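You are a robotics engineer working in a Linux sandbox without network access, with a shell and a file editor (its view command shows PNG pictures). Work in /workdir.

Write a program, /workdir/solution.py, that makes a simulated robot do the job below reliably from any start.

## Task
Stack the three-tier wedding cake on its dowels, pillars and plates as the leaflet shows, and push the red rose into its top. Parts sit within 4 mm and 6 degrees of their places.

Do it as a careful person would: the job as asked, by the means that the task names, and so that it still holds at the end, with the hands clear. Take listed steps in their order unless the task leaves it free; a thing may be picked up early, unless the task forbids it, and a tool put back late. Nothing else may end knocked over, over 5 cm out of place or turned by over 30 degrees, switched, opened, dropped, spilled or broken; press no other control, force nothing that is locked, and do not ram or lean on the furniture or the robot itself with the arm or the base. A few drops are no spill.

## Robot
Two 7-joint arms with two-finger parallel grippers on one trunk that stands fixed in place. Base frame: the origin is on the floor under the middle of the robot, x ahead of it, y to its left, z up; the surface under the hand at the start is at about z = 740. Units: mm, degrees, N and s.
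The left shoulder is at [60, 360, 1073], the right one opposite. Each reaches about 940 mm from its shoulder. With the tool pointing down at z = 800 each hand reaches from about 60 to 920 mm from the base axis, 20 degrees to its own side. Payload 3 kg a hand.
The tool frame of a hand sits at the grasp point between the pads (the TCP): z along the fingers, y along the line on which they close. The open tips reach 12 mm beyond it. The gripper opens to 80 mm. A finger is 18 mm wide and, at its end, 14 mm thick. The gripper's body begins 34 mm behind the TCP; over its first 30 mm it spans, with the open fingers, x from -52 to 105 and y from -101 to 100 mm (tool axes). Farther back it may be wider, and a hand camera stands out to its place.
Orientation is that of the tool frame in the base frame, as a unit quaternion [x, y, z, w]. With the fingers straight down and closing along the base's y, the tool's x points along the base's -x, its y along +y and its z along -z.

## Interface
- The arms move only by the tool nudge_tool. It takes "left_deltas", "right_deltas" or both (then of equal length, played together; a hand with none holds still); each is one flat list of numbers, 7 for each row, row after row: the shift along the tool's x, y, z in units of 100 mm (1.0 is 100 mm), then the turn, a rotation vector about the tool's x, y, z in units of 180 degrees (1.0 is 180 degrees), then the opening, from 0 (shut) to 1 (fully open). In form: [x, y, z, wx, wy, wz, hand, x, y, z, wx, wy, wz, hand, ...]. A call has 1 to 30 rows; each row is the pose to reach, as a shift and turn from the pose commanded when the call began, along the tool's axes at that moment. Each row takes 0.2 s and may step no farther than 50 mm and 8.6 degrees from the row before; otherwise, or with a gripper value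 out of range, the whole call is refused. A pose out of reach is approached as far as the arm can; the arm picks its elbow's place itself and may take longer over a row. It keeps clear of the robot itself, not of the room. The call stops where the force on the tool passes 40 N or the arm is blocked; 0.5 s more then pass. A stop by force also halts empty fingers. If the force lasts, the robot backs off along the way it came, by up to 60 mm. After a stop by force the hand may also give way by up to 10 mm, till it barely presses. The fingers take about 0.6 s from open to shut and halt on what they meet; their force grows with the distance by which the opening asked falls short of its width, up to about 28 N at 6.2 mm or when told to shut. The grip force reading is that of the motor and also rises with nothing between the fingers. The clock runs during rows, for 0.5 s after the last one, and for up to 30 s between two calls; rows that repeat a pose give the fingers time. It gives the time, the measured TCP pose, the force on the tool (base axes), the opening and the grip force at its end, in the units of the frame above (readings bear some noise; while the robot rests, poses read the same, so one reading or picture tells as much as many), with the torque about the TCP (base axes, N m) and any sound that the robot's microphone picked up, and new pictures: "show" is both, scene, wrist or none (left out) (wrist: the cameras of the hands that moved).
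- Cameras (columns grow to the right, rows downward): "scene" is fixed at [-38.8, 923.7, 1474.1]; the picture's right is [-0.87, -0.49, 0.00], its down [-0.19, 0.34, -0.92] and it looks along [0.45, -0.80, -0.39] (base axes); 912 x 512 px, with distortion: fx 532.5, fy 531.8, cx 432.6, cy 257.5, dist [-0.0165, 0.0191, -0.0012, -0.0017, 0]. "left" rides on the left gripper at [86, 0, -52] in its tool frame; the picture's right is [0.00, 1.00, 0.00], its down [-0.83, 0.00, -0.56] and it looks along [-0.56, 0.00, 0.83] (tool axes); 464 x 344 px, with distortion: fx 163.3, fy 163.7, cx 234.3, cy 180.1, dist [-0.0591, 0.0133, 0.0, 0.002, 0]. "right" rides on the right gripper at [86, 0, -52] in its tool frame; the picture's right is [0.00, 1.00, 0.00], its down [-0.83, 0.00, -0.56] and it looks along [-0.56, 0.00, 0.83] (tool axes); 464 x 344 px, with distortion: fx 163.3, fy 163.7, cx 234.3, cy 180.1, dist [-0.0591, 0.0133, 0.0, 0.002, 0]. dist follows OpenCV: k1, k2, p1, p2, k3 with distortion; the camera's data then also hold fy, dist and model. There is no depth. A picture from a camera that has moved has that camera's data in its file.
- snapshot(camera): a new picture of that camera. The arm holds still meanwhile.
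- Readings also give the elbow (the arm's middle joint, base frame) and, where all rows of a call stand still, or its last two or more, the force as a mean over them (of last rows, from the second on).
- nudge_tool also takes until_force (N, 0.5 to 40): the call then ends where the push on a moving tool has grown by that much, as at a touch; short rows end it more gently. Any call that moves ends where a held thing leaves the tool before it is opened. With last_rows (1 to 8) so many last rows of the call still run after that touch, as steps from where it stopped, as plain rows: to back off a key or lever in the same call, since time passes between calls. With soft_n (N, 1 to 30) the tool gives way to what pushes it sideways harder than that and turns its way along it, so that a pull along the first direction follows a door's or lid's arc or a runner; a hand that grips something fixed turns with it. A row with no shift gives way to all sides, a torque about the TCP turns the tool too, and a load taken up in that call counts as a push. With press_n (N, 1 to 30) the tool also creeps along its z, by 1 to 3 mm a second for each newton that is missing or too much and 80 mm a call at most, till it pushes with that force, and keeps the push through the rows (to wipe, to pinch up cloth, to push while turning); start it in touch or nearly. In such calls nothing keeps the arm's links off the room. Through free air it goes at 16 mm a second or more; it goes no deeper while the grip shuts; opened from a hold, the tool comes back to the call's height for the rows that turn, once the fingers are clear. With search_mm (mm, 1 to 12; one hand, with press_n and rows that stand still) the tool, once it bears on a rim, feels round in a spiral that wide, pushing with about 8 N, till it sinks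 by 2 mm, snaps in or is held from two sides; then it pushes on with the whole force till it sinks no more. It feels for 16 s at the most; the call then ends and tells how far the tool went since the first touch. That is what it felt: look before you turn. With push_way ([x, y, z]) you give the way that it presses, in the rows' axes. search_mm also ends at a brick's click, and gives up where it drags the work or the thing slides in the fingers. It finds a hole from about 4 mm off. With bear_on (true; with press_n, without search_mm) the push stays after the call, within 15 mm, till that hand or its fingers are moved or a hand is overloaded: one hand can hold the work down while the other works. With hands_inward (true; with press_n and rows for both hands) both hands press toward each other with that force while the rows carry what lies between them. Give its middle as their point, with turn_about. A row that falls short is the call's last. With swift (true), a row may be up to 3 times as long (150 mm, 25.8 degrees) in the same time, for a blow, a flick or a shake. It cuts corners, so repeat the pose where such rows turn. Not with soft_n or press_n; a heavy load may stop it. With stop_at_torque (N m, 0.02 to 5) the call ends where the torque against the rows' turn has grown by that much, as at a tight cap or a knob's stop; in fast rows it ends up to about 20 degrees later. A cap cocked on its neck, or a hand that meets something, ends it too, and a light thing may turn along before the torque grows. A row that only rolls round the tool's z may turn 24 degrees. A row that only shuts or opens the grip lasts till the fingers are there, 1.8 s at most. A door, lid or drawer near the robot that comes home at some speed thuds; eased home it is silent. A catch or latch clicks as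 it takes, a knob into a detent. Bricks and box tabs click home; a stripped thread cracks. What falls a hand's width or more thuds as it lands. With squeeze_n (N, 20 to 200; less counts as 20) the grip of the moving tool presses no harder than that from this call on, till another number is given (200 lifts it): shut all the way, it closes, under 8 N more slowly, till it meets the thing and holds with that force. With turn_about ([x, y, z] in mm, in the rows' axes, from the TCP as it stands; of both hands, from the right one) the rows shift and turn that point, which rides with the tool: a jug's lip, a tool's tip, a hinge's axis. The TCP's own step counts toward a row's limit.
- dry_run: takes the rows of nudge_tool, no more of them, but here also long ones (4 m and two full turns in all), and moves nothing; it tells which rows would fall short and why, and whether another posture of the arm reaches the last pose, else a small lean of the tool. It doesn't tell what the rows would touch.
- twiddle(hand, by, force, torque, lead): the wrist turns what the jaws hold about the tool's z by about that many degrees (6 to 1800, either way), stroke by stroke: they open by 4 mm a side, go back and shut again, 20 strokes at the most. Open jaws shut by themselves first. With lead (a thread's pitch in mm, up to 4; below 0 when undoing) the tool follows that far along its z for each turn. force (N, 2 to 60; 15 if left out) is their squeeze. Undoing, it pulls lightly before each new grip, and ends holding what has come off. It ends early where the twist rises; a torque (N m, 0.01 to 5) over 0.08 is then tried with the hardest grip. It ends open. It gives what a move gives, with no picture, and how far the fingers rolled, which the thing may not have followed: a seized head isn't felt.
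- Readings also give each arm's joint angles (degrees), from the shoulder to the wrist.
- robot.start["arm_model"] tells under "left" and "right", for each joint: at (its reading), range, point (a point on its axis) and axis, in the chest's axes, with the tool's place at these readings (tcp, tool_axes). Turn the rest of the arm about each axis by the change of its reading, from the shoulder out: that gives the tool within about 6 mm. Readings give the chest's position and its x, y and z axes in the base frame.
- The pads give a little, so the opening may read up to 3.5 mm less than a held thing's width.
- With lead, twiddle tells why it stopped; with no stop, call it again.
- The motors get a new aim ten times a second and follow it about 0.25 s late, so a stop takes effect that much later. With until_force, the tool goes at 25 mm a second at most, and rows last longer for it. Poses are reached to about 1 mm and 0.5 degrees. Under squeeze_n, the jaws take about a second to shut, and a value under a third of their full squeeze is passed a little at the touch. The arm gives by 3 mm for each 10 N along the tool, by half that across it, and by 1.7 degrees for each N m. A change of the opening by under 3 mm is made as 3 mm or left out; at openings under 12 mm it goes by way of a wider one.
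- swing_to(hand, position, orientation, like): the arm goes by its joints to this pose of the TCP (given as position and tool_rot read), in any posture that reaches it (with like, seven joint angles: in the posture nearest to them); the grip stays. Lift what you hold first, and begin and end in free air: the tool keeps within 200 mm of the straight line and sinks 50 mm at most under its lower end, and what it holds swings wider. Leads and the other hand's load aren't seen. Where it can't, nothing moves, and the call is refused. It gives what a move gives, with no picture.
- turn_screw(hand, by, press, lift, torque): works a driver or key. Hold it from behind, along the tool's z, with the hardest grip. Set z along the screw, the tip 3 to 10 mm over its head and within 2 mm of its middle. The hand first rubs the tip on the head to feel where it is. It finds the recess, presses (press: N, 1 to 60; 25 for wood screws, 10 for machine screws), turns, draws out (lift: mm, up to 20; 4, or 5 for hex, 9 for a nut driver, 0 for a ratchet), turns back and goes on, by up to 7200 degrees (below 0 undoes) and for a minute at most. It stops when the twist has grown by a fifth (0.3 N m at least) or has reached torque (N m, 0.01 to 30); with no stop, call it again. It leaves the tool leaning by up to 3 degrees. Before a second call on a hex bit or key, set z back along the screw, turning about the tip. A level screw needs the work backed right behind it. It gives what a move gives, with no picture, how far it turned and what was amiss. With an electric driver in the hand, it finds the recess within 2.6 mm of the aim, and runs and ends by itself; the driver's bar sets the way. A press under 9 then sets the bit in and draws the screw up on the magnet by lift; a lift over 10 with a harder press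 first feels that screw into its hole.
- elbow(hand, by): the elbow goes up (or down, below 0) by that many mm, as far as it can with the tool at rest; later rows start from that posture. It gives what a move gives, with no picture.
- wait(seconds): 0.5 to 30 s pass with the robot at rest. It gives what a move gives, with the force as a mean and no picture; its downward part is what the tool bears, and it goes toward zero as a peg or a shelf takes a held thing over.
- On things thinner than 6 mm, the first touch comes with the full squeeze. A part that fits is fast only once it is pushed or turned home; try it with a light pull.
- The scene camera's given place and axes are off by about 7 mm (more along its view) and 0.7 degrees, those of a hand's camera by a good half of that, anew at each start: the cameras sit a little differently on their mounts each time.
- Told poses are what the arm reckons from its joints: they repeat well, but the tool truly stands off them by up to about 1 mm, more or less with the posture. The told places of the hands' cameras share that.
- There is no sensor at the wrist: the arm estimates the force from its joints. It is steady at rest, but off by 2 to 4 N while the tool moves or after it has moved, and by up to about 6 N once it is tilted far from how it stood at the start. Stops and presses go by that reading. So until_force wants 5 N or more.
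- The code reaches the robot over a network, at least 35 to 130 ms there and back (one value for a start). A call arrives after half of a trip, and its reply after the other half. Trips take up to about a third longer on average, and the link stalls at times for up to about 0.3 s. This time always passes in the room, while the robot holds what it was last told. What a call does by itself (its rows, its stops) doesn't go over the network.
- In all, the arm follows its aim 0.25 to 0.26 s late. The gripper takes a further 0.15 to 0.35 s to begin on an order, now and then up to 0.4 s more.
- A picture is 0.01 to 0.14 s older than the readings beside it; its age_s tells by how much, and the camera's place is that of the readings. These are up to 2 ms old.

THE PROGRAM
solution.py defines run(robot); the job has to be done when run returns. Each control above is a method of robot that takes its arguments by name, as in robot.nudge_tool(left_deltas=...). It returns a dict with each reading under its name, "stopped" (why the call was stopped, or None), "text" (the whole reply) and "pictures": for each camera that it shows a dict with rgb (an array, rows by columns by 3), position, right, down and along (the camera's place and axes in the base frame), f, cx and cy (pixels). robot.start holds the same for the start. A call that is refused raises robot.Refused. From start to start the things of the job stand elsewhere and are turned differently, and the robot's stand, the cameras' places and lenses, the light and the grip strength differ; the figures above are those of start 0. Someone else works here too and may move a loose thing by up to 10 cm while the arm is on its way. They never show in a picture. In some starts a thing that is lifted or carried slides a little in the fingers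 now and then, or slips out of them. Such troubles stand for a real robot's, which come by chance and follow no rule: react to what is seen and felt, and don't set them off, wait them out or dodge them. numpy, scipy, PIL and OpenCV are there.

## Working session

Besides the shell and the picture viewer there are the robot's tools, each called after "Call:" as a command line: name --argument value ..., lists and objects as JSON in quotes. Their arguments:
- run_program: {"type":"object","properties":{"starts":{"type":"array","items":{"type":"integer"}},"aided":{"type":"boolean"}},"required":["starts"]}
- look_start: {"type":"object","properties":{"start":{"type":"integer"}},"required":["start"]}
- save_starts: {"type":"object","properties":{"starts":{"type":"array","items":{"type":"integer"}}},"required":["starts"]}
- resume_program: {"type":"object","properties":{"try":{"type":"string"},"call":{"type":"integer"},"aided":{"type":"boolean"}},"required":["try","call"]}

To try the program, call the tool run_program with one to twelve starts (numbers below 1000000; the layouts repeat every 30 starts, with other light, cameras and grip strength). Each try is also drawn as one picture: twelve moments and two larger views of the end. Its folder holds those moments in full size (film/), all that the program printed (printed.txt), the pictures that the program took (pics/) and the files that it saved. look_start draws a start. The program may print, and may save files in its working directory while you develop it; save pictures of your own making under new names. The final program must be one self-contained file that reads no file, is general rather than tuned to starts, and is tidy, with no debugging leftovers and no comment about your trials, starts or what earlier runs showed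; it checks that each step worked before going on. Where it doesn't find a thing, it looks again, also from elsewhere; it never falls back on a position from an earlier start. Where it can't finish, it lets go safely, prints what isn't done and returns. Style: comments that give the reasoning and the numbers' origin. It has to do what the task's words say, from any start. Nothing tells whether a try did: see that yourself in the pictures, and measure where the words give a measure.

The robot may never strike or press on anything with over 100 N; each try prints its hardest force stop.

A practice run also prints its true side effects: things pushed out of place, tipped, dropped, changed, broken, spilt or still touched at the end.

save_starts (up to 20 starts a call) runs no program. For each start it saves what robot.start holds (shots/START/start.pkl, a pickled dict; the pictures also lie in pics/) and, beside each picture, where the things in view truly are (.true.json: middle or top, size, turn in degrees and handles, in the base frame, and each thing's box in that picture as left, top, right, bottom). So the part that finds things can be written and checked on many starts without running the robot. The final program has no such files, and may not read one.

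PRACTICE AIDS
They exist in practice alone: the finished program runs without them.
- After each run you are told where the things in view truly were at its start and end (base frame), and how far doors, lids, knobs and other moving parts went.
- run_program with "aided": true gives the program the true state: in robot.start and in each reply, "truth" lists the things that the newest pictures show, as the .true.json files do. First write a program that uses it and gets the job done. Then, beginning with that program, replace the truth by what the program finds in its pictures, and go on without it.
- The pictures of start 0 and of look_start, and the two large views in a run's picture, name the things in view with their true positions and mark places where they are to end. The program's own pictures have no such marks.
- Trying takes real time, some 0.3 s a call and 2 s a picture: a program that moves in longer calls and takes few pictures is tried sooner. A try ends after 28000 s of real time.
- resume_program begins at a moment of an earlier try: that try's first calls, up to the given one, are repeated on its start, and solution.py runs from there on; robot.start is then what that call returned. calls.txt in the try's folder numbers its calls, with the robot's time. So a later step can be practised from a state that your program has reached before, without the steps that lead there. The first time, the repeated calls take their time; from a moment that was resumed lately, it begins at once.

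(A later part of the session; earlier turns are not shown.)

```bash
cd /workdir && sed -n 1,400p src/3_job.py
```

```text
# ----------------------------------------------------------------------------------------- parts

# The parts' sizes, as measured on them. top: height of its top over the mat as it is laid out;
# shape: cylinders that enclose it, as drop and radius; grip: how far under its top the TCP goes;
# width: what the fingers close on; edges: how it looks; least: the support that counts as seen.
class Kind(namedtuple("Kind", "name count top length shape grip width edges least holes", defaults=[None] * 5)):
    @property
    def radius(self):
        return max(radius for _, radius in self.shape)


# A tier's holes, what goes into and onto them, and how far a dowel that is home sticks out.
Holes = namedtuple("Holes", "count ring bore dowel pillar plate stick_out")

TABLE, MAT, RACK = 740.0, 10.0, 28.0  # the table's told height; the mat on it; the racks on the mat
STAND = 46.0  # the radius of the stand on which the middle tier waits
BOSS, PLATE = 14.0, 5.0  # a plate's boss and the plate itself, from the pillars up

# The upper part of a long dowel counts for more, since that is what a short one lacks. The dark gap
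# around a dowel's foot looks like wood, which makes the foot 1 mm wider.
LONG_DOWEL = Kind("long dowel", 4, 124, 120, [(0, 6)], 10, 12,
                  [flanks("wood", 1, 6, (3, 38), weight=1.5), flanks("wood", 1, 6, (40, 92)),
                   foot("wood", 1, 7, 96)], 0.55)
SHORT_DOWEL = Kind("short dowel", 3, 90, 86, [(0, 4.5)], 9, 9,
                   [flanks("wood", 1, 4.5, (3, 58), weight=2), foot("wood", 1, 5.5, 62)], 0.55)
LONG_PILLAR = Kind("long pillar", 4, 60, 60, [(0, 14)], 12, 25.5,
                   [bore(6.9), rim("white", 1, 14, 0.7), flanks("warm", 1, 11.5, (10, 50))], 0.35)
SHORT_PILLAR = Kind("short pillar", 3, 45, 45, [(0, 11.5)], 12, 21,
                    [bore(5.4), rim("white", 1, 11.5, 0.7), flanks("warm", 1, 9.3, (8, 38))], 0.35)
# The fingertips reach 15 mm under the TCP, so they take all of a boss with the TCP just above it.
LARGE_PLATE = Kind("large plate", 1, 30, 30, [(BOSS, 82), (0, 7)], -1.5, 14,
                   [rim("white", 1, 81, BOSS), flanks("white", -1, 6.5, (4, 12), weight=0.3)], 0.35)
SMALL_PLATE = Kind("small plate", 1, 30, 30, [(BOSS, 54), (0, 7)], -1.5, 14,
                   [rim("white", 1, 53.5, BOSS), flanks("white", -1, 6.5, (4, 12), weight=0.3)], 0.35)
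# The top tier is taken as deep as the palm allows. In the fingers, its pink ribbon shows its height.
ROSE_HOLE = bore(2.5)
TOP_TIER = Kind("top tier", 1, 55.5, 55.5, [(0, 34)], 17, 66, [ROSE_HOLE, rim("white", 1, 32, 3)], 0.45)
RIBBON, RIBBON_FLANKS = [foot("red", -1, 33, 39.5), foot("red", 1, 33, 50.5)], flanks("red", 1, 33, (42, 48))
# The rose is taken so high that the fingertips stay 7 mm off the cake when its head is home.
ROSE = Kind("rose", 1, 63, 60, [(0, 23)], 11, 44, [ball("red", 1, 23, 18.5)], 0.5)
ROSE_HEAD, ROSE_STEM = 33.0, [flanks("white", -1, 2, (45, 55))]
BOTTOM_TIER = Kind("bottom tier", 1, 92, 92, [(0, 91), (88, 115)],
                   holes=Holes(4, 52, 6.3, LONG_DOWEL, LONG_PILLAR, LARGE_PLATE, 45))
MIDDLE_TIER = Kind("middle tier", 1, 94, 72, [(0, 65), (68, 76.5)],
                   holes=Holes(3, 34, 4.7, SHORT_DOWEL, SHORT_PILLAR, SMALL_PLATE, 30))
BOARD = [foot("white", 1, MIDDLE_TIER.radius, 69)]
# The order in which they are sought: the plainest first, since what is found keeps the others out.
LOOSE_KINDS = [LONG_DOWEL, SHORT_DOWEL, LONG_PILLAR, SHORT_PILLAR, LARGE_PLATE, SMALL_PLATE, TOP_TIER, ROSE]


def half_chord(kind):
    """How far from a round part's middle the two spread fingers of the fork meet its rim."""
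    return np.sqrt(kind.radius ** 2 - (FORK_GAP / 2) ** 2)


class Part:
    def __init__(self, kind, place, yaw=0.0):
        self.kind, self.place, self.yaw = kind, place, yaw  # place: the middle of its top
        self.loose = True
        self.filled = {}  # of a tier: the kind of part that stands uppermost at each hole

    def posts(self):
        return [(*self.place[:2], self.place[2] - drop, radius) for drop, radius in self.kind.shape]

    def holes(self):
        return ring(self.kind.holes.count, self.kind.holes.ring, self.yaw)

    def edges_at(self, index, kind):
        """Of a tier: what shows with that kind at this hole. A pillar is white on white but for its bore."""
        holes, at = self.kind.holes, self.holes()[index]
        if kind is holes.dowel:
            return [flanks("wood", 1, kind.radius, (4 - holes.stick_out, -3), at, 0.6),
                    foot("wood", 1, holes.bore, 0, at, 0.4)]
        if kind is holes.pillar:
            return [kind.edges[0]._replace(at=at + kind.length * UP)]
        return [bore(holes.bore, at=at)]

    def edges(self):
        """Of a tier: what shows at all its holes, as they are filled."""
        return [edge for index in range(self.kind.holes.count) for edge in self.edges_at(index, self.filled.get(index))]


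# ------------------------------------------------------------------------------------------- job

YAWS = np.arange(-90, 91, 7.5)
HOVER = 18.0  # from this high a held part leaves the camera a view of its hole
# Where to feel for a hole, along the hand's heading and across it. The chamfers take up 2 mm, and
# the fingers centre a part across, so the error along the heading is the likely one.
FEEL = [(0, 0), (1.8, 0), (-1.8, 0), (0, 1.8), (0, -1.8), (3.6, 0), (-3.6, 0),
        (2.4, 2.4), (-2.4, -2.4), (2.4, -2.4), (-2.4, 2.4)]
SAG = np.array([0.6, 0.0, 0.0])  # by so much the outstretched arm sets things down beyond its aim
# TCP, yaw, lean and roll from which the left hand sees its half of the table; the right one mirrors
# them. The first sees the near things from the side, and the last turns the camera for calibration.
STATIONS = [((595, 200, 975), -10, 10, 0), ((696, 246, 950), -10, -8, 0), ((741, 0, 960), -28, 8, 0),
            ((778, 198, 955), -25, 25, -90)]
# Yaw and lean of each hand under the middle tier's board: as nearly facing as both arms reach. The
# board sticks on the left's flatter fingers and slides on the right's, so it keeps its place.
FORK = {"left": (-97, 55), "right": (66, 42)}
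FORK_GAP = 56.0  # wide for a steady seat, yet the fingers still get 9 mm under the board's rim
# The hands do not quite face each other, so the board turns by 3 degrees as it slides off them.
FORK_TWIST = 3.0


class Job:
    def __init__(self, robot):
        self.robot = robot
        self.hands = self.left, self.right = Hand(robot, "left"), Hand(robot, "right")
        self.mat = TABLE + MAT
        self.parts, self.fixtures, self.tiers = [], [], {}
        self.far = 0.0  # how far ahead parts have been found
        self.axis = None  # the bottom tier's middle, as surveyed
        self.way_back = None  # how to set down what the hands hold

    # ------------------------------------------------------------------------------ getting about

    def other(self, hand):
        return self.right if hand is self.left else self.left

    def posts(self):
        """All that is in the way. The leaflet stands behind the parts, so beyond them counts as a wall."""
        wall = [(self.far + 15 + 5000, 0, self.mat + 230, 5000)] if self.far else []
        standing = [part for part in self.parts if part not in (self.left.load, self.right.load)]
        return np.reshape(wall + self.fixtures + [post for part in standing for post in part.posts()], (-1, 4))

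    def travel(self, hand, p, R):
        """Up, across and down, no higher than it takes to clear everything by 20 mm."""
        (p0, R0), posts = hand.aim, self.posts()
        count = 2 + int(apart(p, p0) / 25 + angle_between(R0, R) / 15)
        for z in np.arange(min(p0[2], p[2]), self.mat + 600, 10):
            up, over = hand.drawn_in(lifted(p0, max(p0[2], z)), R0), hand.drawn_in(lifted(p, max(p[2], z)), R)
            if all(hand.room_to_pass(*pose, posts) >= 20 for pose in [up] + between(up, over, count)[::-1]):
                break
        go({hand: [up, over, (p, R)]})

    def park(self, hand):
        """Out to its own side and short of the table's things, with the camera clear of the trunk."""
        spot = np.array([480.0, 380.0 * hand.sign, self.mat + 330])
        if np.linalg.norm(hand.p - spot) > 5:
            self.travel(hand, spot, tool(0, 5))

    def snap(self, hand):
        return View(hand, self.robot.snapshot(camera=hand.side)["pictures"][hand.side])

    def clear_above(self, hand, p, R):
        posts = self.posts()
        while hand.room_to_pass(p, R, posts) < 20:
            p = p + 10 * UP
        return p

    def within_reach(self, hand, p, R):
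        """This pose, raised clear of everything and drawn in towards the shoulder if need be."""
        while hand.spare_reach(self.clear_above(hand, p, R), R) < 5 and apart(p, hand.shoulder) > 400:
            p = p - 15 * heading(hand.natural_yaw(p))
        return self.clear_above(hand, p, R), R

    def look(self, hand, p, R):
        self.travel(hand, self.clear_above(hand, p, R), R)
        return self.snap(hand)

    def watch(self, hand, target):
        """A picture from the hand's own side, level with the target; any nearer, the arms would meet."""
        hand.opening, yaw = 80.0, -45 * hand.sign
        R = tool(yaw, 30)
        return self.look(hand, target - 300 * heading(yaw) - R @ LENS, R)

    # ------------------------------------------------------------------------------------ finding

    def tour(self, hand):
        """Pictures from all the stations, raised where the stack has grown into them."""
        self.park(self.other(hand))
        self.park(hand)
        # Each round leaves the elbow a little lower, which in the end would run the shoulder into its stop.
        hand.read(self.robot.elbow(hand=hand.side, by=200))
        hand.opening, hand.aim, views = 80.0, (hand.p, hand.R), []
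        for (x, y, z), yaw, lean, roll in STATIONS:
            p, R = np.array([x, y * hand.sign, z], float), tool(yaw * hand.sign, lean, roll * hand.sign)
            if hand.spare_reach(self.clear_above(hand, p, R), R) > 0:
                views.append(self.look(hand, p, R))
        return views

    def nearest(self, spot):
        return min(self.hands, key=lambda hand: apart(spot, hand.shoulder))

    def around(self, hand, spot):
        """Pictures of a spot from three sides, high enough to show all within 130 mm of it."""
        self.park(self.other(hand))
        hand.opening, views, yaw = 80.0, [], hand.natural_yaw(spot)
        for side in (-1, 0, 1):
            p, R = spot + 135 * UP + 90 * side * heading(yaw + 90), tool(yaw - 25 * side, 12)
            views.append(self.look(hand, *self.within_reach(hand, p, R)))
        return views

    def spot_tiers(self, views):
        for kind in (BOTTOM_TIER, MIDDLE_TIER):
            found = [seen for seen in (hole_pattern(view, kind.holes, self.mat + kind.top) for view in views) if seen]
            if found and kind.name not in self.tiers:
                # The sighting nearest to all the others is no chance pattern.
                middles = np.array([middle for middle, _ in found])
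                self.tiers[kind.name] = Part(kind, *min(found, key=lambda seen: apart(middles, seen[0]).sum()))
                self.parts.append(self.tiers[kind.name])

    def missing(self, kind):
        return kind.count - sum(part.kind is kind for part in self.parts)

    def spot(self, kind, views, middle, halves):
        """Adds the missing parts of a kind that at least two of the views show in this area."""
        places = grid(lifted(middle, self.mat + kind.top), (*halves, 0), 3.0)
        for part in self.parts:
            places = places[apart(places, part.place) > max(part.kind.radius + kind.radius - 4, 18)]
        fits = np.sort([support(view, kind.edges, places, 2.5) for view in views], 0)[-2:].mean(0)
        while self.missing(kind) and fits.max() > kind.least:
            best = places[np.argmax(fits)]
            fits[apart(places, best) < 2 * kind.radius + 15] = 0
            self.parts.append(Part(kind, best))
            self.far = max(self.far, best[0] + kind.radius)
            if kind.top > kind.length:
                self.fixtures.append((*best[:2], self.mat + RACK, 28))

    def spot_anywhere(self, kind, views):
        """From the table's front edge to the end of the arms' reach."""
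        self.spot(kind, views, np.array([750.0, 0.0]), (200, 480))

    def survey(self):
        self.parts, self.fixtures, self.tiers, self.far, views = [], [], {}, 0.0, []
        for hand in self.hands:
            own = self.tour(hand)
            self.spot_tiers(own)
            tiers = list(self.tiers.values())
            if not tiers:
                raise Setback("no tier shows from the %s" % hand.side)
            if not calibrate(hand, own, tiers):
                own += self.around(hand, min(tiers, key=lambda tier: apart(tier.place, hand.shoulder)).place)
                if not calibrate(hand, own, tiers):
                    raise Setback("the %s camera's pictures do not agree" % hand.side)
            views += own
        if len(self.tiers) < 2:
            raise Setback("a tier is missing")
        for tier in self.tiers.values():
            # A hole's dark begins this far down its chamfer.
            tier.place = tier.place + 0.7 * UP
            self.far = max(self.far, tier.place[0] + tier.kind.radius)
            if tier.kind.top > tier.kind.length:
                self.fixtures.append((*tier.place - tier.kind.length * UP, STAND))
        self.mat = np.mean([tier.place[2] - tier.kind.top for tier in self.tiers.values()])
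        self.axis = self.tiers[BOTTOM_TIER.name].place
        for kind in LOOSE_KINDS:
            self.spot_anywhere(kind, views)

    def search(self, kind, spots=()):
        """Looks for a missing part around these spots, and then all over the table."""
        for spot in spots:
            if self.missing(kind):
                spot = lifted(spot, self.mat + kind.top)
                self.spot(kind, self.around(self.nearest(spot), spot), spot, (130, 130))
        for hand in self.hands:
            if self.missing(kind):
                self.spot_anywhere(kind, self.tour(hand))

    def look_for(self, part, *spots):
        """Forgets where a part was and finds it anew."""
        self.parts.remove(part)
        self.search(part.kind, [part.place, *spots])

    def look_for_tier(self, tier):
        """Finds a tier that has been shoved by up to 110 mm; all that is stacked with it has gone along."""
        views = self.around(self.nearest(tier.place), tier.place)
        place, twist = tier.place, 0.0
        for reach, step, turns in ((110, 2.5, np.arange(-15, 16, 3)), (3, 0.5, np.arange(-2, 2.1, 0.5))):
            places, twists = grid(place, (reach, reach, 0), step), twist + turns
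            turned = [[edge._replace(at=turn(UP, by) @ edge.at) for edge in tier.edges()] for by in twists]
            fits = np.mean([[support(view, edges, places) for edges in turned] for view in views], 0)
            best = np.unravel_index(fits.argmax(), fits.shape)
            twist, place = twists[best[0]], places[best[1]]
        if fits.max() < 0.5:
            raise Setback("the %s is not to be found" % tier.kind.name)
        old = tier.place
        for part in self.parts:
            if apart(part.place, old) < tier.kind.radius:
                part.place, part.yaw = place + turn(UP, twist) @ (part.place - old), part.yaw + twist

    def measure_tier(self, tier, view):
        """Takes a tier's place anew from what stands at its holes, as this posture of the arm sees it."""
        place, fit = refine([view], tier.edges(), tier.place, height=0.5)
        # Two holes at least are in view, and each gives its share of the support.
        if fit * tier.kind.holes.count < 0.8:
            self.let_go()
            self.look_for_tier(tier)
            raise Setback("the %s is no longer where it was" % tier.kind.name)
        tier.place = lifted(place, tier.place[2])

    def centre(self, tier):
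        """Where to aim at a tier of the stack.

        One view is good to 1 mm and the fits are as loose, which would add up from storey to storey.
        So the aim goes halfway to the surveyed axis, unless the stack has been shoved since.
        """
        pull = lifted(self.axis - tier.place, 0)
        return tier.place + 0.5 * pull * (np.linalg.norm(pull) < 4) - SAG

    # ------------------------------------------------------------------------ picking and placing

    def merits(self, hand, p, lean, gap):
        """How well the hand can work at p with each of the YAWS: room up to 8 mm, reach and posture."""
        posts = self.posts()
        beside = posts[apart(posts, p) > posts[:, 3]]
        merits = np.full(len(YAWS), -100.0)
        for i, yaw in enumerate(YAWS):
            R, off = tool(yaw, lean), abs(yaw - hand.natural_yaw(p))
            spare = min(hand.spare_reach(p, R), hand.spare_reach(p + 110 * UP, R))
            if spare > 0 and off < 62:
                room = min(hand.room(p, R, posts), clearance(hand.fingers(p, R, gap), beside))
                merits[i] = min(room, 8) + 0.15 * min(spare - 20, 0) + 0.015 * min(spare - 150, 0) - 0.06 * off
        return merits

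    def plan(self, kind, seat, turning=0.01):
        """Which loose part, hand, lean and two yaws bring a part's top to this seat best.

        The lean gives the reach and has to stay, or the part would tip. The yaw may change on the
        way, at a cost of "turning" for each degree.
        """
        if not any(part.kind is kind and part.loose for part in self.parts):
            self.search(kind)
        options, yaw_change = [], abs(YAWS[:, None] - YAWS)
        for hand in self.hands:
            for lean in (30, 25, 35):
                there = self.merits(hand, seat - kind.grip * UP, lean, kind.width + 10)
                for part in self.parts:
                    if part.kind is kind and part.loose:
                        here = self.merits(hand, part.place - kind.grip * UP, lean, min(kind.width + 14, 80))[:, None]
                        merit = np.minimum(here, there) + 0.3 * np.maximum(here, there) - turning * yaw_change
                        best = np.unravel_index(merit.argmax(), merit.shape)
                        options.append((merit[best] - 0.1 * abs(lean - 30), part, hand, lean, *YAWS[list(best)]))
        if not options:
            raise Setback("no %s is to be seen standing on the table" % kind.name)
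        merit, *choice = max(options, key=lambda option: option[0])
        if merit < -6:
            raise GiveUp("no hand has the reach and the room for a %s" % kind.name)
        return choice

    def inspect(self, hand, part, lean, yaw):
        """Measures a part from just above, last thing before it is taken.

        A dowel's foot gives its distance; for the other parts a view from the side has to.
        """
        kind, views = part.kind, []
        above = part.place + (55 + 0.5 * kind.radius) * UP
        if kind.edges[-1].shape != "foot":
            sides = [self.within_reach(hand, above + 35 * UP + 75 * side * heading(yaw + 90) + 15 * heading(yaw),
                                       tool(yaw - 20 * side, lean - 15)) for side in (hand.sign, -hand.sign)]
            views.append(self.look(hand, *min(sides, key=lambda pose: pose[0][2])))
        views.append(self.look(hand, above, tool(yaw, lean)))
        place, fit = refine(views, kind.edges, part.place, 8.0)
        if fit < 0.8 * kind.least or apart(place, part.place) > 7:
            self.look_for(part)
            raise Setback("the %s is no longer where it was" % kind.name)
        part.place = place

    def pick(self, hand, part, lean, yaw):
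        kind = part.kind
        self.park(self.other(hand))
        hand.opening = min(kind.width + 14, 80.0)
        self.inspect(hand, part, lean, yaw)
        hand.move(part.place + (TIP + 5) * UP)
        hand.settle()
        # A last look before the fingers go down among the parts. So close, the edges show less well.
        if refine([self.snap(hand)], kind.edges, part.place, 3.0)[1] < 0.6 * kind.least:
            hand.shift(100 * UP)
            self.look_for(part)
            raise Setback("the %s is no longer where it was" % kind.name)
        if not self.lower(hand, part.place[2] - kind.grip):
            # The camera hangs lowest and cannot see under itself; the next attempt avoids that spot.
            lowest = min(BODY @ hand.R.T + hand.p, key=lambda point: point[2])
            self.fixtures.append((*(hand.p + hand.R @ LENS)[:2], lowest[2], 30))
            hand.shift(60 * UP)
            raise Setback("the hand met something on the way down to the %s" % kind.name)
        hand.load, hand.grip, self.way_back = part, kind.grip, lambda: self.put_back(hand, yaw)
        if kind is TOP_TIER:
            # Cake dents from 7 N on, a squash of 16 mm for this tier, and on something soft the jaws may
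            # swing 8 mm past their mark and take a while to come back. A squash of 5 mm carries it.
            for _ in range(4):
                hand.set_opening(kind.width - 5)
        else:
            hand.set_opening(0)
        if not hand.holds():
            raise Setback("the fingers closed on nothing")
        hand.shift(30 * UP, step=10)

    def carry(self, hand, entry, R):
        """Brings the load's underside to hover over the entry."""
        kind = hand.load.kind
        self.travel(hand, entry + (kind.length - hand.grip + HOVER) * UP, R)
        hand.settle()
        if not hand.holds():
            raise Setback("the %s slipped out" % kind.name)

    def lower(self, hand, z):
        """Down to z unless something pushes back. The force reading drifts, so one stop is no proof."""
        p, R = lifted(hand.aim[0], z), hand.aim[1]
        for _ in range(2):
            if not hand.attempt(p, R, step=5, until_force=7):
```

```bash
cd /workdir && sed -n 400,800p src/3_job.py
```

```text
            if not hand.attempt(p, R, step=5, until_force=7):
                return True
            if hand.load and not hand.holds():
                break
        return hand.p[2] - z < 2

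    def feel_down(self, hand, z):
        """Down to z in steps of 3 mm, as long as the hand follows.

        The arm gives by 0.6 mm for each N, so its lag shows a touch far sooner than the force reading
        does, and one step too many presses with less than dents the cake. The cake gives by 1.8 mm for
        each N, though, so a part that misses its hole goes down by 6 to 9 mm before the lag shows.
        """
        lags = [0.0, hand.p[2] - hand.aim[0][2]]
        while hand.aim[0][2] > z + 0.1:
            stopped = hand.attempt(hand.aim[0] - min(3, hand.aim[0][2] - z) * UP, step=1.5, hold=2)
            lags.append(hand.p[2] - hand.aim[0][2])
            # In free air the lag scatters by 0.35 mm.
            if stopped or lags[-1] - np.median(lags[:-1]) > 1.3:
                return False
        return True

    def straighten(self, hand):
        """A dowel that has met the cake may have swung between the fingers, which shows from the side."""
        kind = hand.load.kind
        # Those that are in stick out by 0.4 of their length at most; above them it shows by itself.
        hand.shift(0.4 * kind.length * UP)
        p, R = hand.aim
        drops, swings = np.linspace(25, kind.length - hand.grip - 10, 5), np.arange(-15, 15.1, 0.5)
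        view, pivots = self.watch(self.other(hand), p - drops.mean() * UP), grid(p, (2, 2, 0), 0.5)
        swung = [[flanks("wood", 1, kind.radius, (-5, 5), turn(R[:, 1], swing) @ UP * -drop) for drop in drops]
                 for swing in swings]
        fits = [support(view, edges, pivots, 0.0, 0.6).max() for edges in swung]
        if max(fits) > 0.35:
            hand.move(p, turn(R[:, 1], -swings[np.argmax(fits)]) @ R)

    def feel_in(self, hand, entry, depth=14.0):
        """Feels the load's underside in at the entry, deeper than the cake could give under it."""
        kind, yaw, start = hand.load.kind, bearing(hand.aim[1][:, 2]), hand.aim[0][2]
        for along, across in FEEL:
            hand.move(lifted(entry + along * heading(yaw) + across * heading(yaw + 90), start), step=10)
            hand.settle()
            if self.feel_down(hand, entry[2] + kind.length - hand.grip - depth) or not hand.holds():
                return
            # If the cake has not given by 4 mm at least, the part has slid down in the fingers.
            hand.grip = min(hand.grip, entry[2] + kind.length - hand.p[2] - 4)
            start = entry[2] + kind.length - hand.grip + 5
            hand.move(lifted(hand.aim[0], start))
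            if kind in (LONG_DOWEL, SHORT_DOWEL):
                self.straighten(hand)
            elif kind is ROSE:
                entry = self.sight_stem(hand)
        raise Setback("the %s does not go in" % kind.name)

    def seat(self, hand, seat, short=2.0):
        """Lowers the load's top to the seat and lets go.

        The fits are loose, so the last millimetres ("short") can be left to the part's own weight. A
        part that binds or has slipped out on the way in is pressed home.
        """
        part = hand.load
        home = hand.holds() and self.lower(hand, seat[2] - hand.grip + short)
        if not home:
            # Held a little askew, a part binds. Between slack fingers it rights itself and slides on.
            hand.set_opening(part.kind.width + 3)
        part.place, part.loose = seat, False
        self.release(hand)
        if not home:
            self.press_home(hand, part)

    def release(self, hand):
        """Opens and rises to where the camera sees the whole part."""
        kind = hand.load.kind
        hand.load = self.way_back = None
        hand.set_opening(kind.width + 10)
        hand.attempt(hand.aim[0] + (hand.grip + 50 + 0.5 * kind.radius) * UP, step=20)

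    def press_home(self, hand, part):
        """Shut fingers come down to where the part's top belongs, so they touch it only if it stands proud."""
        above, opening = hand.aim[0], hand.opening
        hand.set_opening(0)
        self.lower(hand, part.place[2] + TIP + 0.5)
        hand.attempt(above, step=20)
        hand.set_opening(opening)

    def put_back(self, hand, yaw):
        """Returns the load to where it was taken; if it is lost, looks for it."""
        part, lost_at, held = hand.load, hand.p, hand.holds()
        if held:
            R = turn(UP, yaw - bearing(hand.aim[1][:, 2])) @ hand.aim[1]
            self.travel(hand, part.place + (RACK + SLIDE - hand.grip) * UP, R)
            hand.settle()
            self.lower(hand, part.place[2] - hand.grip + 1)
        self.release(hand)
        if not held:
            self.look_for(part, lost_at)

    def confirm(self, hand, part, edges, place, least, within=4.0):
        """Checks that a part is at its seat; if not, presses it home and looks again, also from the sides."""
        def shows(view):
            seen, fit = refine([view], edges, place, within)
            return fit > least and apart(seen, place) < within

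        view, (p, R) = self.snap(hand), hand.aim
        if shows(view):
            return view
        self.press_home(hand, part)
        yaw = bearing(R[:, 2])
        sides = [self.within_reach(hand, p + 50 * side * heading(yaw + 90), tool(yaw - 15 * side, 30))
                 for side in (1, -1)]
        views = list(filter(shows, [self.snap(hand)] + [self.look(hand, *pose) for pose in sides]))
        # A part that has toppled along the line of sight still looks upright from that one side.
        if len(views) >= 2:
            return views[0]
        # It may well be there, only askew, so the hands have to keep clear of the seat all the same.
        self.fixtures += part.posts()
        self.look_for(part)
        if self.missing(part.kind):
            raise GiveUp("the %s is neither at its place nor on the table" % part.kind.name)
        raise Setback("the %s did not stay at its place" % part.kind.name)

    # -------------------------------------------------------------------------------------- steps

    def fit_dowel_or_pillar(self, tier, kind, index):
        if tier.filled.get(index) is kind:
            return
        holes = tier.kind.holes
        entry, top = (0, holes.stick_out) if kind is holes.dowel else (holes.stick_out, kind.length)
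        at = tier.holes()[index]
        part, hand, lean, first, yaw = self.plan(kind, tier.place + at + top * UP)
        self.pick(hand, part, lean, first)
        self.carry(hand, tier.place + at + entry * UP, tool(yaw, lean))
        self.measure_tier(tier, self.snap(hand))
        self.feel_in(hand, self.centre(tier) + at + entry * UP)
        self.seat(hand, self.centre(tier) + at + top * UP)
        view = self.confirm(hand, part, tier.edges_at(index, kind), tier.place, 0.65)
        tier.filled[index] = kind
        self.measure_tier(tier, view)

    def fit_all(self, tier, role):
        """The farthest hole first, so that the camera and the palm never pass over what is done."""
        tier = self.tiers[tier.name]
        kind = getattr(tier.kind.holes, role)
        stock = np.mean([part.place for part in self.parts if part.kind is kind] or [tier.place], 0)
        for index in np.argsort(-apart(tier.place + tier.holes(), self.nearest(stock).shoulder)):
            self.persist(self.fit_dowel_or_pillar, tier, kind, index)

    def peg_yaw(self, view, holes, tips):
        """The turn of the pegs whose tips hang around this point, and its support."""
        yaws = np.arange(0, 360 / holes.count, 0.5)
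        places = grid(tips - 2 * UP, (1.5, 1.5, 4.5), 1.5)
        turned = [[flanks("white", -1, 0.75 * holes.bore, (-8, -3), at) for at in ring(holes.count, holes.ring, yaw)]
                  for yaw in yaws]
        fits = [support(view, edges, places, 0.0, 0.6).max() for edges in turned]
        return yaws[np.argmax(fits)], max(fits)

    def fit_plate(self, tier):
        """The pegs do not show from above, so the other hand watches while this one turns them in line."""
        tier = self.tiers[tier.name]
        holes, kind = tier.kind.holes, tier.kind.holes.plate
        entry = self.centre(tier) + holes.pillar.length * UP
        seat = entry + (PLATE + BOSS) * UP
        part, hand, lean, first, yaw = self.plan(kind, seat, turning=0.2)
        self.pick(hand, part, lean, first)
        self.carry(hand, entry, tool(yaw, lean))
        period, natural = 360 / holes.count, hand.natural_yaw(seat)
        for _ in range(5):
            view = self.watch(self.other(hand), entry + (HOVER + 5) * UP)
            pegs, fit = self.peg_yaw(view, holes, entry + HOVER * UP)
            # Where pegs hide each other, a small turn shows them better.
            error = wrap(tier.yaw - pegs, period) if fit > 0.25 else 15
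            # For a large turn, any peg may go to any pillar, so the hand takes the yaw that suits it best.
            yaw = yaw + error if abs(error) < 5 else natural + wrap(yaw + error - natural, period)
            hand.move(hand.aim[0], tool(yaw, lean))
            if abs(error) < 1.6:
                break
        else:
            raise Setback("the pegs of the %s cannot be made out" % kind.name)
        # The pegs are only 11 mm long.
        self.feel_in(hand, entry, depth=9.0)
        self.seat(hand, seat)
        self.confirm(hand, part, kind.edges, seat, 0.2)

    def placed(self, kind):
        return next(part for part in self.parts if part.kind is kind)

    def fork_pose(self, hand, middle, depth, twist=0.0, aside=0.0):
        """The hand with its fingertips "depth" inside the board's rim and their upper edge at middle's height.

        The hand is upturned, so that its camera is above the fingers and out of the table's way.
        """
        yaw, lean = np.add(FORK[hand.side], (twist, 0))
        R = tool(yaw, lean, 180)
        return middle + (depth - half_chord(MIDDLE_TIER)) * heading(yaw) + aside * heading(yaw + 90) - R @ [9, 0, 12], R

    def fork(self, middles, shift, depth, step, twist=0.0):
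        """Both hands to where their sloping fingers bear the board's rim, shifted from these places."""
        slopes = {hand: np.tan(np.radians(FORK[hand.side][1])) for hand in self.hands}
        go({hand: [self.fork_pose(hand, middle + shift - depth / slopes[hand] * UP, depth, twist)]
            for hand, middle in middles.items()}, step=step)

    def enter_fork(self, tier, plate):
        """Turns both hands over beside the tier; returns where each one's camera has the board's middle."""
        self.park(self.right)
        self.way_back, middles = self.leave_fork, {}
        for hand in self.hands:
            yaw, lean = FORK[hand.side]
            hand.opening = FORK_GAP
            p, R = self.fork_pose(hand, tier.place + 40 * UP, -15)
            # The camera sweeps round with the roll, so it is done high up and away from the tier.
            self.travel(hand, lifted(p - 65 * heading(yaw), self.mat + 270), tool(yaw, lean))
            hand.roll(-180 * hand.sign)
            if hand is self.left:
                # This hand sets the board's place, and it measures both ends of the way with the same errors.
                view = self.look(hand, *self.fork_pose(hand, plate.place + 60 * UP, -15))
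                place, fit = refine([view], LARGE_PLATE.edges, plate.place, 4.0)
                if fit < 0.8 * LARGE_PLATE.least:
                    self.let_go()
                    self.look_for_tier(self.tiers[BOTTOM_TIER.name])
                    raise Setback("the large plate is no longer where it was")
                plate.place = place
            self.measure_tier(tier, self.look(hand, p, R))
            middles[hand] = tier.place - MIDDLE_TIER.length * UP
        return middles

    def carry_on_fork(self, tier, middles, way):
        """Slides the fingers under the board, which overhangs its stand, and brings it over the boss."""
        trail = []

        def stage(*move):
            trail.append(move)
            self.fork(middles, *move)

        def retrace():
            while trail:
                self.fork(middles, *trail.pop())
            self.leave_fork()

        # Each stage: the board's shift, the fingers' depth under its rim, and the length of a row.
        self.way_back = retrace
        stage(23 * UP, -6, 25)
        stage(-7 * UP, -6, 8)
        stage(0 * UP, 8, 4)
        stage(14 * UP, 9, 3)
        # From this close the holes are out of view, but the board's rim shows well against the mat.
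        if refine([self.snap(self.left)], BOARD, tier.place + 12 * UP, 3.0)[1] < 0.6:
            raise Setback("the middle tier does not ride on the fingers")
        # At 41 mm over the plate the fingertips pass its rim with room to spare; at 23 mm the socket is
        # just above the boss.
        stage(78 * UP, 9, 10)
        stage((way[2] + 41) * UP, 9, 15)
        stage(way + 41 * UP, 9, 15)
        stage(way + 23 * UP, 9, 5, FORK_TWIST)
        self.way_back = self.leave_fork

    def slip_off_fork(self, seats):
        """One hand after the other backs out, 1.5 mm over the plate, and the board slides down its fingers.

        The right hand goes first, so that the left holds the board in place while the boss enters. The
        right also edges aside, which offsets the push of its slanting fingers across the left's line.
        """
        overhang = half_chord(LARGE_PLATE) - half_chord(MIDDLE_TIER)
        for hand in (self.right, self.left):
            lean = np.radians(FORK[hand.side][1])
            for depth, step in ((7, 1.5), (5, 1.5), (3, 1.5), (1, 1.5), (-3, 1.5), (-20, 8)):
                # The finger, 18 mm wide, stands on its lower edge over the plate or leans over its rim.
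                rise = 1.5 + min(18 * np.sin(lean), (overhang + max(depth, -3)) * np.tan(lean))
                aside = min(3.0, 0.5 * (9 - depth)) if hand is self.right else 0.0
                p, R = self.fork_pose(hand, seats[hand] + rise * UP, depth, FORK_TWIST, aside)
                hand.attempt(p, R, step=step, hold=2)
        play({hand: [self.fork_pose(hand, seat + 125 * UP, -40)] for hand, seat in seats.items()})

    def leave_fork(self):
        """Turns the hands back, high up on their own sides, where the wrists have the range for it."""
        for hand in self.hands:
            if (hand.R @ LENS)[2] > 60:
                spot = np.array([640.0, 200.0 * hand.sign, self.mat + 340])
                self.travel(hand, spot, tool(0.8 * FORK[hand.side][0], 46, 180))
                hand.roll(180 * hand.sign)
            self.park(hand)
        self.way_back = None

    def sits(self, tier, views):
        """Whether a view shows the tier's holes where they belong; if so, takes its place and turn from it."""
        for view in views:
            seen = hole_pattern(view, tier.kind.holes, tier.place[2])
            if seen and apart(seen[0], tier.place) < 4:
                tier.place, tier.yaw = seen
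                return True
        return False

    def fit_middle_tier(self):
        tier, plate = self.tiers[MIDDLE_TIER.name], self.placed(LARGE_PLATE)
        if not tier.loose:
            return
        middles = self.enter_fork(tier, plate)
        way = plate.place - BOSS * UP - middles[self.left]
        self.carry_on_fork(tier, middles, way)
        self.slip_off_fork({hand: middle + way for hand, middle in middles.items()})
        tier.place, tier.loose = middles[self.left] + way + MIDDLE_TIER.length * UP, False
        views = [self.snap(hand) for hand in self.hands]
        self.leave_fork()
        if not self.sits(tier, views) and not self.sits(tier, self.around(self.left, tier.place)):
            raise GiveUp("the middle tier does not sit on its boss")

    def fit_top_tier(self):
        plate = self.placed(SMALL_PLATE)
        seat = plate.place + (TOP_TIER.length - BOSS) * UP
        part, hand, lean, first, yaw = self.plan(TOP_TIER, seat, turning=0.2)
        self.pick(hand, part, lean, first)
        self.carry(hand, plate.place, tool(yaw, lean))
        # So light a grip gives way before a touch is felt, so the picture has to tell of a slide.
        tops = grid(hand.p + (TOP_TIER.grip - 5) * UP, (0, 0, SLIDE), 0.5)
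        fits = support(self.snap(hand), RIBBON, tops, 3.0)
        if fits.max() < 0.25:
            raise Setback("the top tier does not show in the fingers")
        hand.grip = tops[fits.argmax(), 2] - hand.p[2]
        # No feeling about: the socket's funnel takes up 5 mm, and it grips the boss well enough to pull
        # the plate off its pillars if the tier were raised again.
        self.seat(hand, seat)
        self.confirm(hand, part, [ROSE_HOLE], seat, 0.5)

    def sight_stem(self, hand):
        """Where to aim the rose, whose round head lets the stem tip in the fingers.

        Stem and tier are measured in the same two pictures, so the cameras' errors drop out. The hole
        is seen at too flat an angle to give its distance; the ribbon, seen from the side, gives that.
        """
        tier, held = self.placed(TOP_TIER), hand.p + ROSE.grip * UP
        views = [self.watch(self.other(hand), tier.place + HOVER * UP), self.snap(hand)]
        hole, _ = refine(views, [ROSE_HOLE, RIBBON_FLANKS], tier.place, height=3.0)
        if support(views[1], [ROSE_HOLE], hole[None]) < 0.4:
            raise Setback("the hole in the top tier does not show")
        tier.place = lifted(hole, tier.place[2])
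        stem, _ = refine(views, ROSE_STEM, held, 8.0)
        return tier.place - (stem - held) * all(support(view, ROSE_STEM, stem[None]) > 0.35 for view in views)

    def fit_rose(self):
        tier = self.placed(TOP_TIER)
        part, hand, lean, first, yaw = self.plan(ROSE, tier.place + ROSE_HEAD * UP)
        self.pick(hand, part, lean, first)
        self.carry(hand, tier.place, tool(yaw, lean))
        self.feel_in(hand, self.sight_stem(hand))
        # The head is pushed 2 mm beyond its seat, to which the tier yields with about 1 N.
        self.seat(hand, tier.place + ROSE_HEAD * UP, short=-2.0)
        # The petals make no true ball, which puts their outline up to 3 mm off.
        self.confirm(hand, part, ROSE.edges, part.place, 0.3, within=6.5)

    def persist(self, step, *args):
        for _ in range(5):
            try:
                self.let_go()
                return step(*args)
            except (Setback, self.robot.Refused) as trouble:
                print("Setback: %s" % trouble)
        raise GiveUp("five attempts failed")

    def let_go(self):
        if self.way_back:
            self.way_back()

    def stand_back(self):
        """Sets down whatever is held and takes both hands away from the cake."""
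        for action, *args in ((self.let_go,), (self.park, self.left), (self.park, self.right)):
            try:
                action(*args)
            except (Setback, self.robot.Refused) as trouble:
                print("Setback: %s" % trouble)

    def steps(self):
        return [("survey of the table", self.persist, self.survey),
                ("long dowels", self.fit_all, BOTTOM_TIER, "dowel"),
                ("long pillars", self.fit_all, BOTTOM_TIER, "pillar"),
                ("large plate", self.persist, self.fit_plate, BOTTOM_TIER),
                ("middle tier", self.persist, self.fit_middle_tier),
                ("short dowels", self.fit_all, MIDDLE_TIER, "dowel"),
                ("short pillars", self.fit_all, MIDDLE_TIER, "pillar"),
                ("small plate", self.persist, self.fit_plate, MIDDLE_TIER),
                ("top tier", self.persist, self.fit_top_tier),
                ("rose", self.persist, self.fit_rose)]


def run(robot):
    job = Job(robot)
    steps = job.steps()
    for number, (name, step, *args) in enumerate(steps):
        try:
            step(*args)
        except Exception as trouble:  # whatever it is, the hands still have to come clear
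            print("Gave up: %s. Not done: %s." % (trouble, ", ".join(name for name, *_ in steps[number:])))
            break
        print("Done: %s" % name)
    job.stand_back()
```

```bash
cd /workdir && cat src/debug.py lib.py build.sh lg.sh hang_data.py
```

```text
# ===== development harness =====
import pickle, sys, time, copy, traceback
np.set_printoptions(suppress=True, precision=1, linewidth=220)
A = np.array
class D: grip0 = 0; n = 0; clock = 0; truth = None; calls = 0; job = None; last = None
def log(*a):
    with open("log.txt", "a") as f: print("%.0f" % D.clock, *a, file=f)
def caller(k=2):
    f = sys._getframe(k); names = []
    while f and len(names) < 4:
        if f.f_code.co_name not in ("look", "<listcomp>", "wrapped", "<lambda>", "<genexpr>"): names.append(f.f_code.co_name)
        f = f.f_back
    return names
def true_near(p, r=45):
    ts = [t for t in D.truth or [] if apart(A(t["centre"]), p) < r and abs(t["foot_top_z"][1] - p[2]) < 25]
    ts.sort(key=lambda t: apart(A(t["centre"]), p) + abs(t["foot_top_z"][1] - p[2]))
    return ts and "T[%s %s y%.0f t%d z%s]" % (ts[0]["name"], A(ts[0]["centre"][:2]), ts[0]["yaw"], ts[0]["tilt"], A(ts[0]["foot_top_z"])) or ""
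class Spy:
    def __init__(s, robot): s.robot, s.start, s.Refused = robot, robot.start, robot.Refused
    def __getattr__(s, k):
        D.calls += k in ("wait", "elbow"); return getattr(s.robot, k)
    def nudge_tool(s, **k):
        D.calls += 1; o = s.robot.nudge_tool(**k); D.clock = o["clock"]; D.last = o
        for key in o:
            if "sound" in key or "heard" in key: log("  SOUND", caller(4)[:3], o[key])
        if o["stopped"]: log("  stop", caller(4)[:3], o["stopped"][:90], o["left_contact_force"], o["right_contact_force"])
        return o
    def snapshot(s, camera):
        D.calls += 1; o = s.robot.snapshot(camera=camera); D.truth = o.get("truth"); D.n += 1
        if camera != "scene":
            h = D.job.left if camera == "left" else D.job.right
            for g in D.job.hands:
                if g.load and D.truth:
                    top = g.p + g.load.kind.grip * UP
                    ts = [t for t in D.truth if apart(A(t["centre"]), top) < 15 and abs(t["foot_top_z"][1] - top[2]) < 25]
                    if ts: log("    held", ts[0]["name"], "off", A([*ts[0]["centre"][:2], ts[0]["foot_top_z"][1]]) - top, "tilt", ts[0]["tilt"])
            name = "v%03d_%s" % (D.n, caller(3)[0])
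            pickle.dump(dict(cam=o["pictures"][camera], o={camera + "_position": h.p, "mount": h.mount, "truth": D.truth, "gap": h.gap, "other": (D.job.other(h).p, D.job.other(h).R)}), open(name + ".pkl", "wb"))
        return o
_refine = refine
def refine(views, edges, near, *a, **k):
    p, fit = _refine(views, edges, near, *a, **k)
    log("  v%d" % D.n, caller()[0], p, "d", p - near, "fit %.2f" % fit, true_near(p + edges[0].at * (caller()[0] == "confirm") - UP * min(0, edges[0].drops.min()) * (caller()[0] == "confirm")))
    return p, fit
_send = send
def send(paths, **k):
    r = _send(paths, **k)
    if r and "fell short" in r:
        log("  SHORT", caller()[:4], [(h.p, h.p - p[-1][0], round(angle_between(h.R, p[-1][1]), 1), q(h)) for h, p in paths.items()], D.last["text"][:300].split("clock")[0])
    return r
_calibrate = calibrate
def calibrate(hand, views, tiers):
    ok = _calibrate(hand, views, tiers); log("calib", hand.side, ok, hand.mount, [(t.place, round(t.yaw, 1)) for t in tiers]); return ok
def spy(name, show):
    f = getattr(Job, name)
    def wrapped(self, *a, **k):
        r = f(self, *a, **k); s = show(self, r, *a)
        if s: log(s)
        return r
    setattr(Job, name, wrapped)
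def q(h): return A(D.last[h.side + "_joint angles"]).round().astype(int)
spy("plan", lambda s, r, *a: "plan %s %s %s lean %d yaws %.0f %.0f call %d" % (r[0].kind.name, r[0].place, r[1].side, *r[2:], D.calls))
spy("pick", lambda s, r, h, *a: setattr(D, "grip0", h.grip) or "  picked gap %.1f F %.1f q %s" % (h.gap, h.squeeze, q(h)))
spy("carry", lambda s, r, h, *a: "  carried %s gap %.1f F %.1f q %s" % (h.p, h.gap, h.squeeze, q(h)))
spy("feel_down", lambda s, r, h, z: not r and "  felt at %s lag %.1f goal %.1f" % (h.p, h.p[2] - h.aim[0][2], z))
spy("lower", lambda s, r, h, z: not r and "  lower stopped at %s goal %.1f" % (h.p, z))
spy("press_home", lambda s, r, h, p: "  pressed home " + p.kind.name)
spy("release", lambda s, r, h: abs(h.grip - D.grip0) > 0.01 and "  grip was %.1f" % h.grip)
spy("peg_yaw", lambda s, r, *a: "  v%d pegs %.1f fit %.2f %s" % (D.n, *r, true_near(a[2] + 30 * UP)))
spy("spot", lambda s, r, k, *a: "spot %s missing %d %s" % (k.name, s.missing(k), [p.place[:2].round().tolist() for p in s.parts if p.kind is k]))
def qlog(name):
    f = getattr(Job, name)
    def wrapped(self, hand, *a):
        r = f(self, hand, *a)
        if D.last:
            with open("joints.txt", "a") as o: _print(D.calls, name, caller()[0], hand.side, hand.p.round(), q(hand), file=o)
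        return r
    setattr(Job, name, wrapped)
qlog("park"); qlog("look")
spy("sight_stem", lambda s, r, h: "  rose entry %s" % r)
_st = Job.straighten
def straighten(self, hand):
    R = hand.aim[1]; _st(self, hand)
    log("  v%d straightened by %.1f" % (D.n, np.degrees(Rotation.from_matrix(R.T @ hand.aim[1]).as_rotvec()[1])), "watcher", self.other(hand).p)
Job.straighten = straighten
_fd = Job.feel_down
def feel_down(self, hand, z):
    lags, att = [hand.p[2] - hand.aim[0][2]], hand.attempt
    def attempt(*a, **k):
        r = att(*a, **k); lags.append(hand.p[2] - hand.aim[0][2]); return r
    hand.attempt = attempt
    try: return _fd(self, hand, z)
    finally:
        del hand.attempt
        with open("lags.txt", "a") as f: _print(hand.load.kind.name, hand.side, A(lags), file=f)
Job.feel_down = feel_down
_print = print
def print(*a, **k):
    _print(*a, **k)
    if "file" not in k: log("PRINT", *a, "call", D.calls)
def save_state(job, name):
    st = dict(axis=job.axis, mat=job.mat, fixtures=job.fixtures, far=job.far, mounts=[h.mount for h in job.hands], calls=D.calls,
              parts=[(p.kind.name, p.place, p.yaw, p.loose, {i: k.name for i, k in p.filled.items()}) for p in job.parts])
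    pickle.dump(st, open("state_%s.pkl" % name.replace(" ", "_"), "wb"))
def load_state(job, st):
    K = {k.name: k for k in LOOSE_KINDS + [BOTTOM_TIER, MIDDLE_TIER]}
    job.mat, job.fixtures, job.far = st["mat"], [f for f in st["fixtures"] if f[3] < 1000], st.get("far", 914)
    job.axis = st.get("axis", A([795., 50, 842]))
    for h, m in zip(job.hands, st["mounts"]): h.mount = m; h.opening = min(80, h.gap)
    for n, place, yaw, loose, filled in st["parts"]:
        p = Part(K[n], place, yaw); p.loose = loose; p.filled = {i: K[k] for i, k in filled.items()}; job.parts.append(p)
        if K[n].holes: job.tiers[n] = p
_Jinit = Job.__init__
def _init(self, robot):
    _Jinit(self, robot); D.job = self
    if STATE: load_state(self, STATE)
Job.__init__ = _init
_steps = Job.steps
def _dsteps(self):
    st = (CUSTOM(self) if CUSTOM else _steps(self))[FIRST:LAST]
    def wrap_step(name, f):
        def g(*a):
            try: f(*a)
            except Exception as e:
                if not isinstance(e, (GiveUp, Setback)): log(traceback.format_exc())
                raise
            save_state(self, name)
        return g
    return [(n, wrap_step(n, f), *a) for n, f, *a in st]
Job.steps = _dsteps
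_run = run
STATE = CUSTOM = FIRST = LAST = None
def run(robot):
    if STATE:
        robot.start = {**robot.start, **robot.wait(seconds=0.5)}; D.calls = STATE["calls"] + 1
    t = time.process_time()
    try: _run(Spy(robot))
    except Exception: log(traceback.format_exc()); _print(traceback.format_exc()[-600:])
    log("end cpu %.0f calls %d pics %d" % (time.process_time() - t, D.calls, D.n))
exec(open('t_survey.py').read().split("if __name__")[0])
import glob
def L(run,n): return load(glob.glob(f'runs/{run}*/v{n:03d}*')[0])
def overlay(v,circles,k=3,crop=None,half=110):
    im=cv2.cvtColor((255*(v.grey/255).clip(0,1)**.8).astype(np.uint8),cv2.COLOR_GRAY2BGR)
    c=v.project(A(crop if crop is not None else circles[0][0],float)).astype(int);o=(c-half).clip(0,A(v.SIZE)-2*half)
    im=cv2.resize(im[o[1]:o[1]+2*half,o[0]:o[0]+2*half],None,fx=k,fy=k,interpolation=cv2.INTER_CUBIC)
    for p,r in circles:
        for u in v.project(A(p,float)+ring(36 if r>8 else 12,r,0)): cv2.circle(im,tuple(((u-o+.5)*k).astype(int).tolist()),1,(0,0,255),-1)
    return im[::-1,::-1].copy()
#!/bin/bash
# build.sh            -> final program;  build.sh dev [extra.py] -> with harness
cd /workdir; cat src/1_motion.py src/2_vision.py src/3_job.py > solution.py
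if [ "$1" = dev ]; then cat src/debug.py $2 >> solution.py; fi
python3 -m py_compile solution.py && wc -l solution.py
#!/bin/bash
grep -v '^[0-9]* spot' runs/$1*/log.txt | sed 's/np.float64//g; s/array//g; s/ T\[bottom.*//; s/ cake / /; s/separator //; s/the force on the tool changed by as much as was asked;[a-z ]*/FORCE /; s/; the commanded pose is now the//'"; s/'play', //; s/'attempt', //; s/stopped in //" | cut -c1-190
import pickle,glob,numpy as np
rows=[]
for f in sorted(glob.glob('runs/*/v*fit_dowel_or_pillar.pkl')):
    d=pickle.load(open(f,'rb')); o=d['o']
    if not o.get('truth') or 'gap' not in o: continue
    p=[v for k,v in o.items() if k.endswith('position')][0]
    gap=o['gap']; name='long cake dowel' if 10<gap<14 else 'short cake dowel' if 5<gap<=10 else 'long cake pillar' if 23<gap<28 else 'short cake pillar' if 17<gap<=23 else None
    ts=[t for t in o['truth'] if t['name']==name and np.hypot(*(np.array(t['centre'][:2])-p[:2]))<10 and t['foot_top_z'][1]>p[2]-20]
    if name: rows.append((f,name,ts[0]['foot_top_z'][1]-p[2] if ts else None))
pickle.dump(rows,open('hang_rows.pkl','wb'))
import collections
print(collections.Counter((n,g is None) for f,n,g in rows))
print([(f[5:22],n,round(g,1)) for f,n,g in rows if g is not None and g<6])
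```

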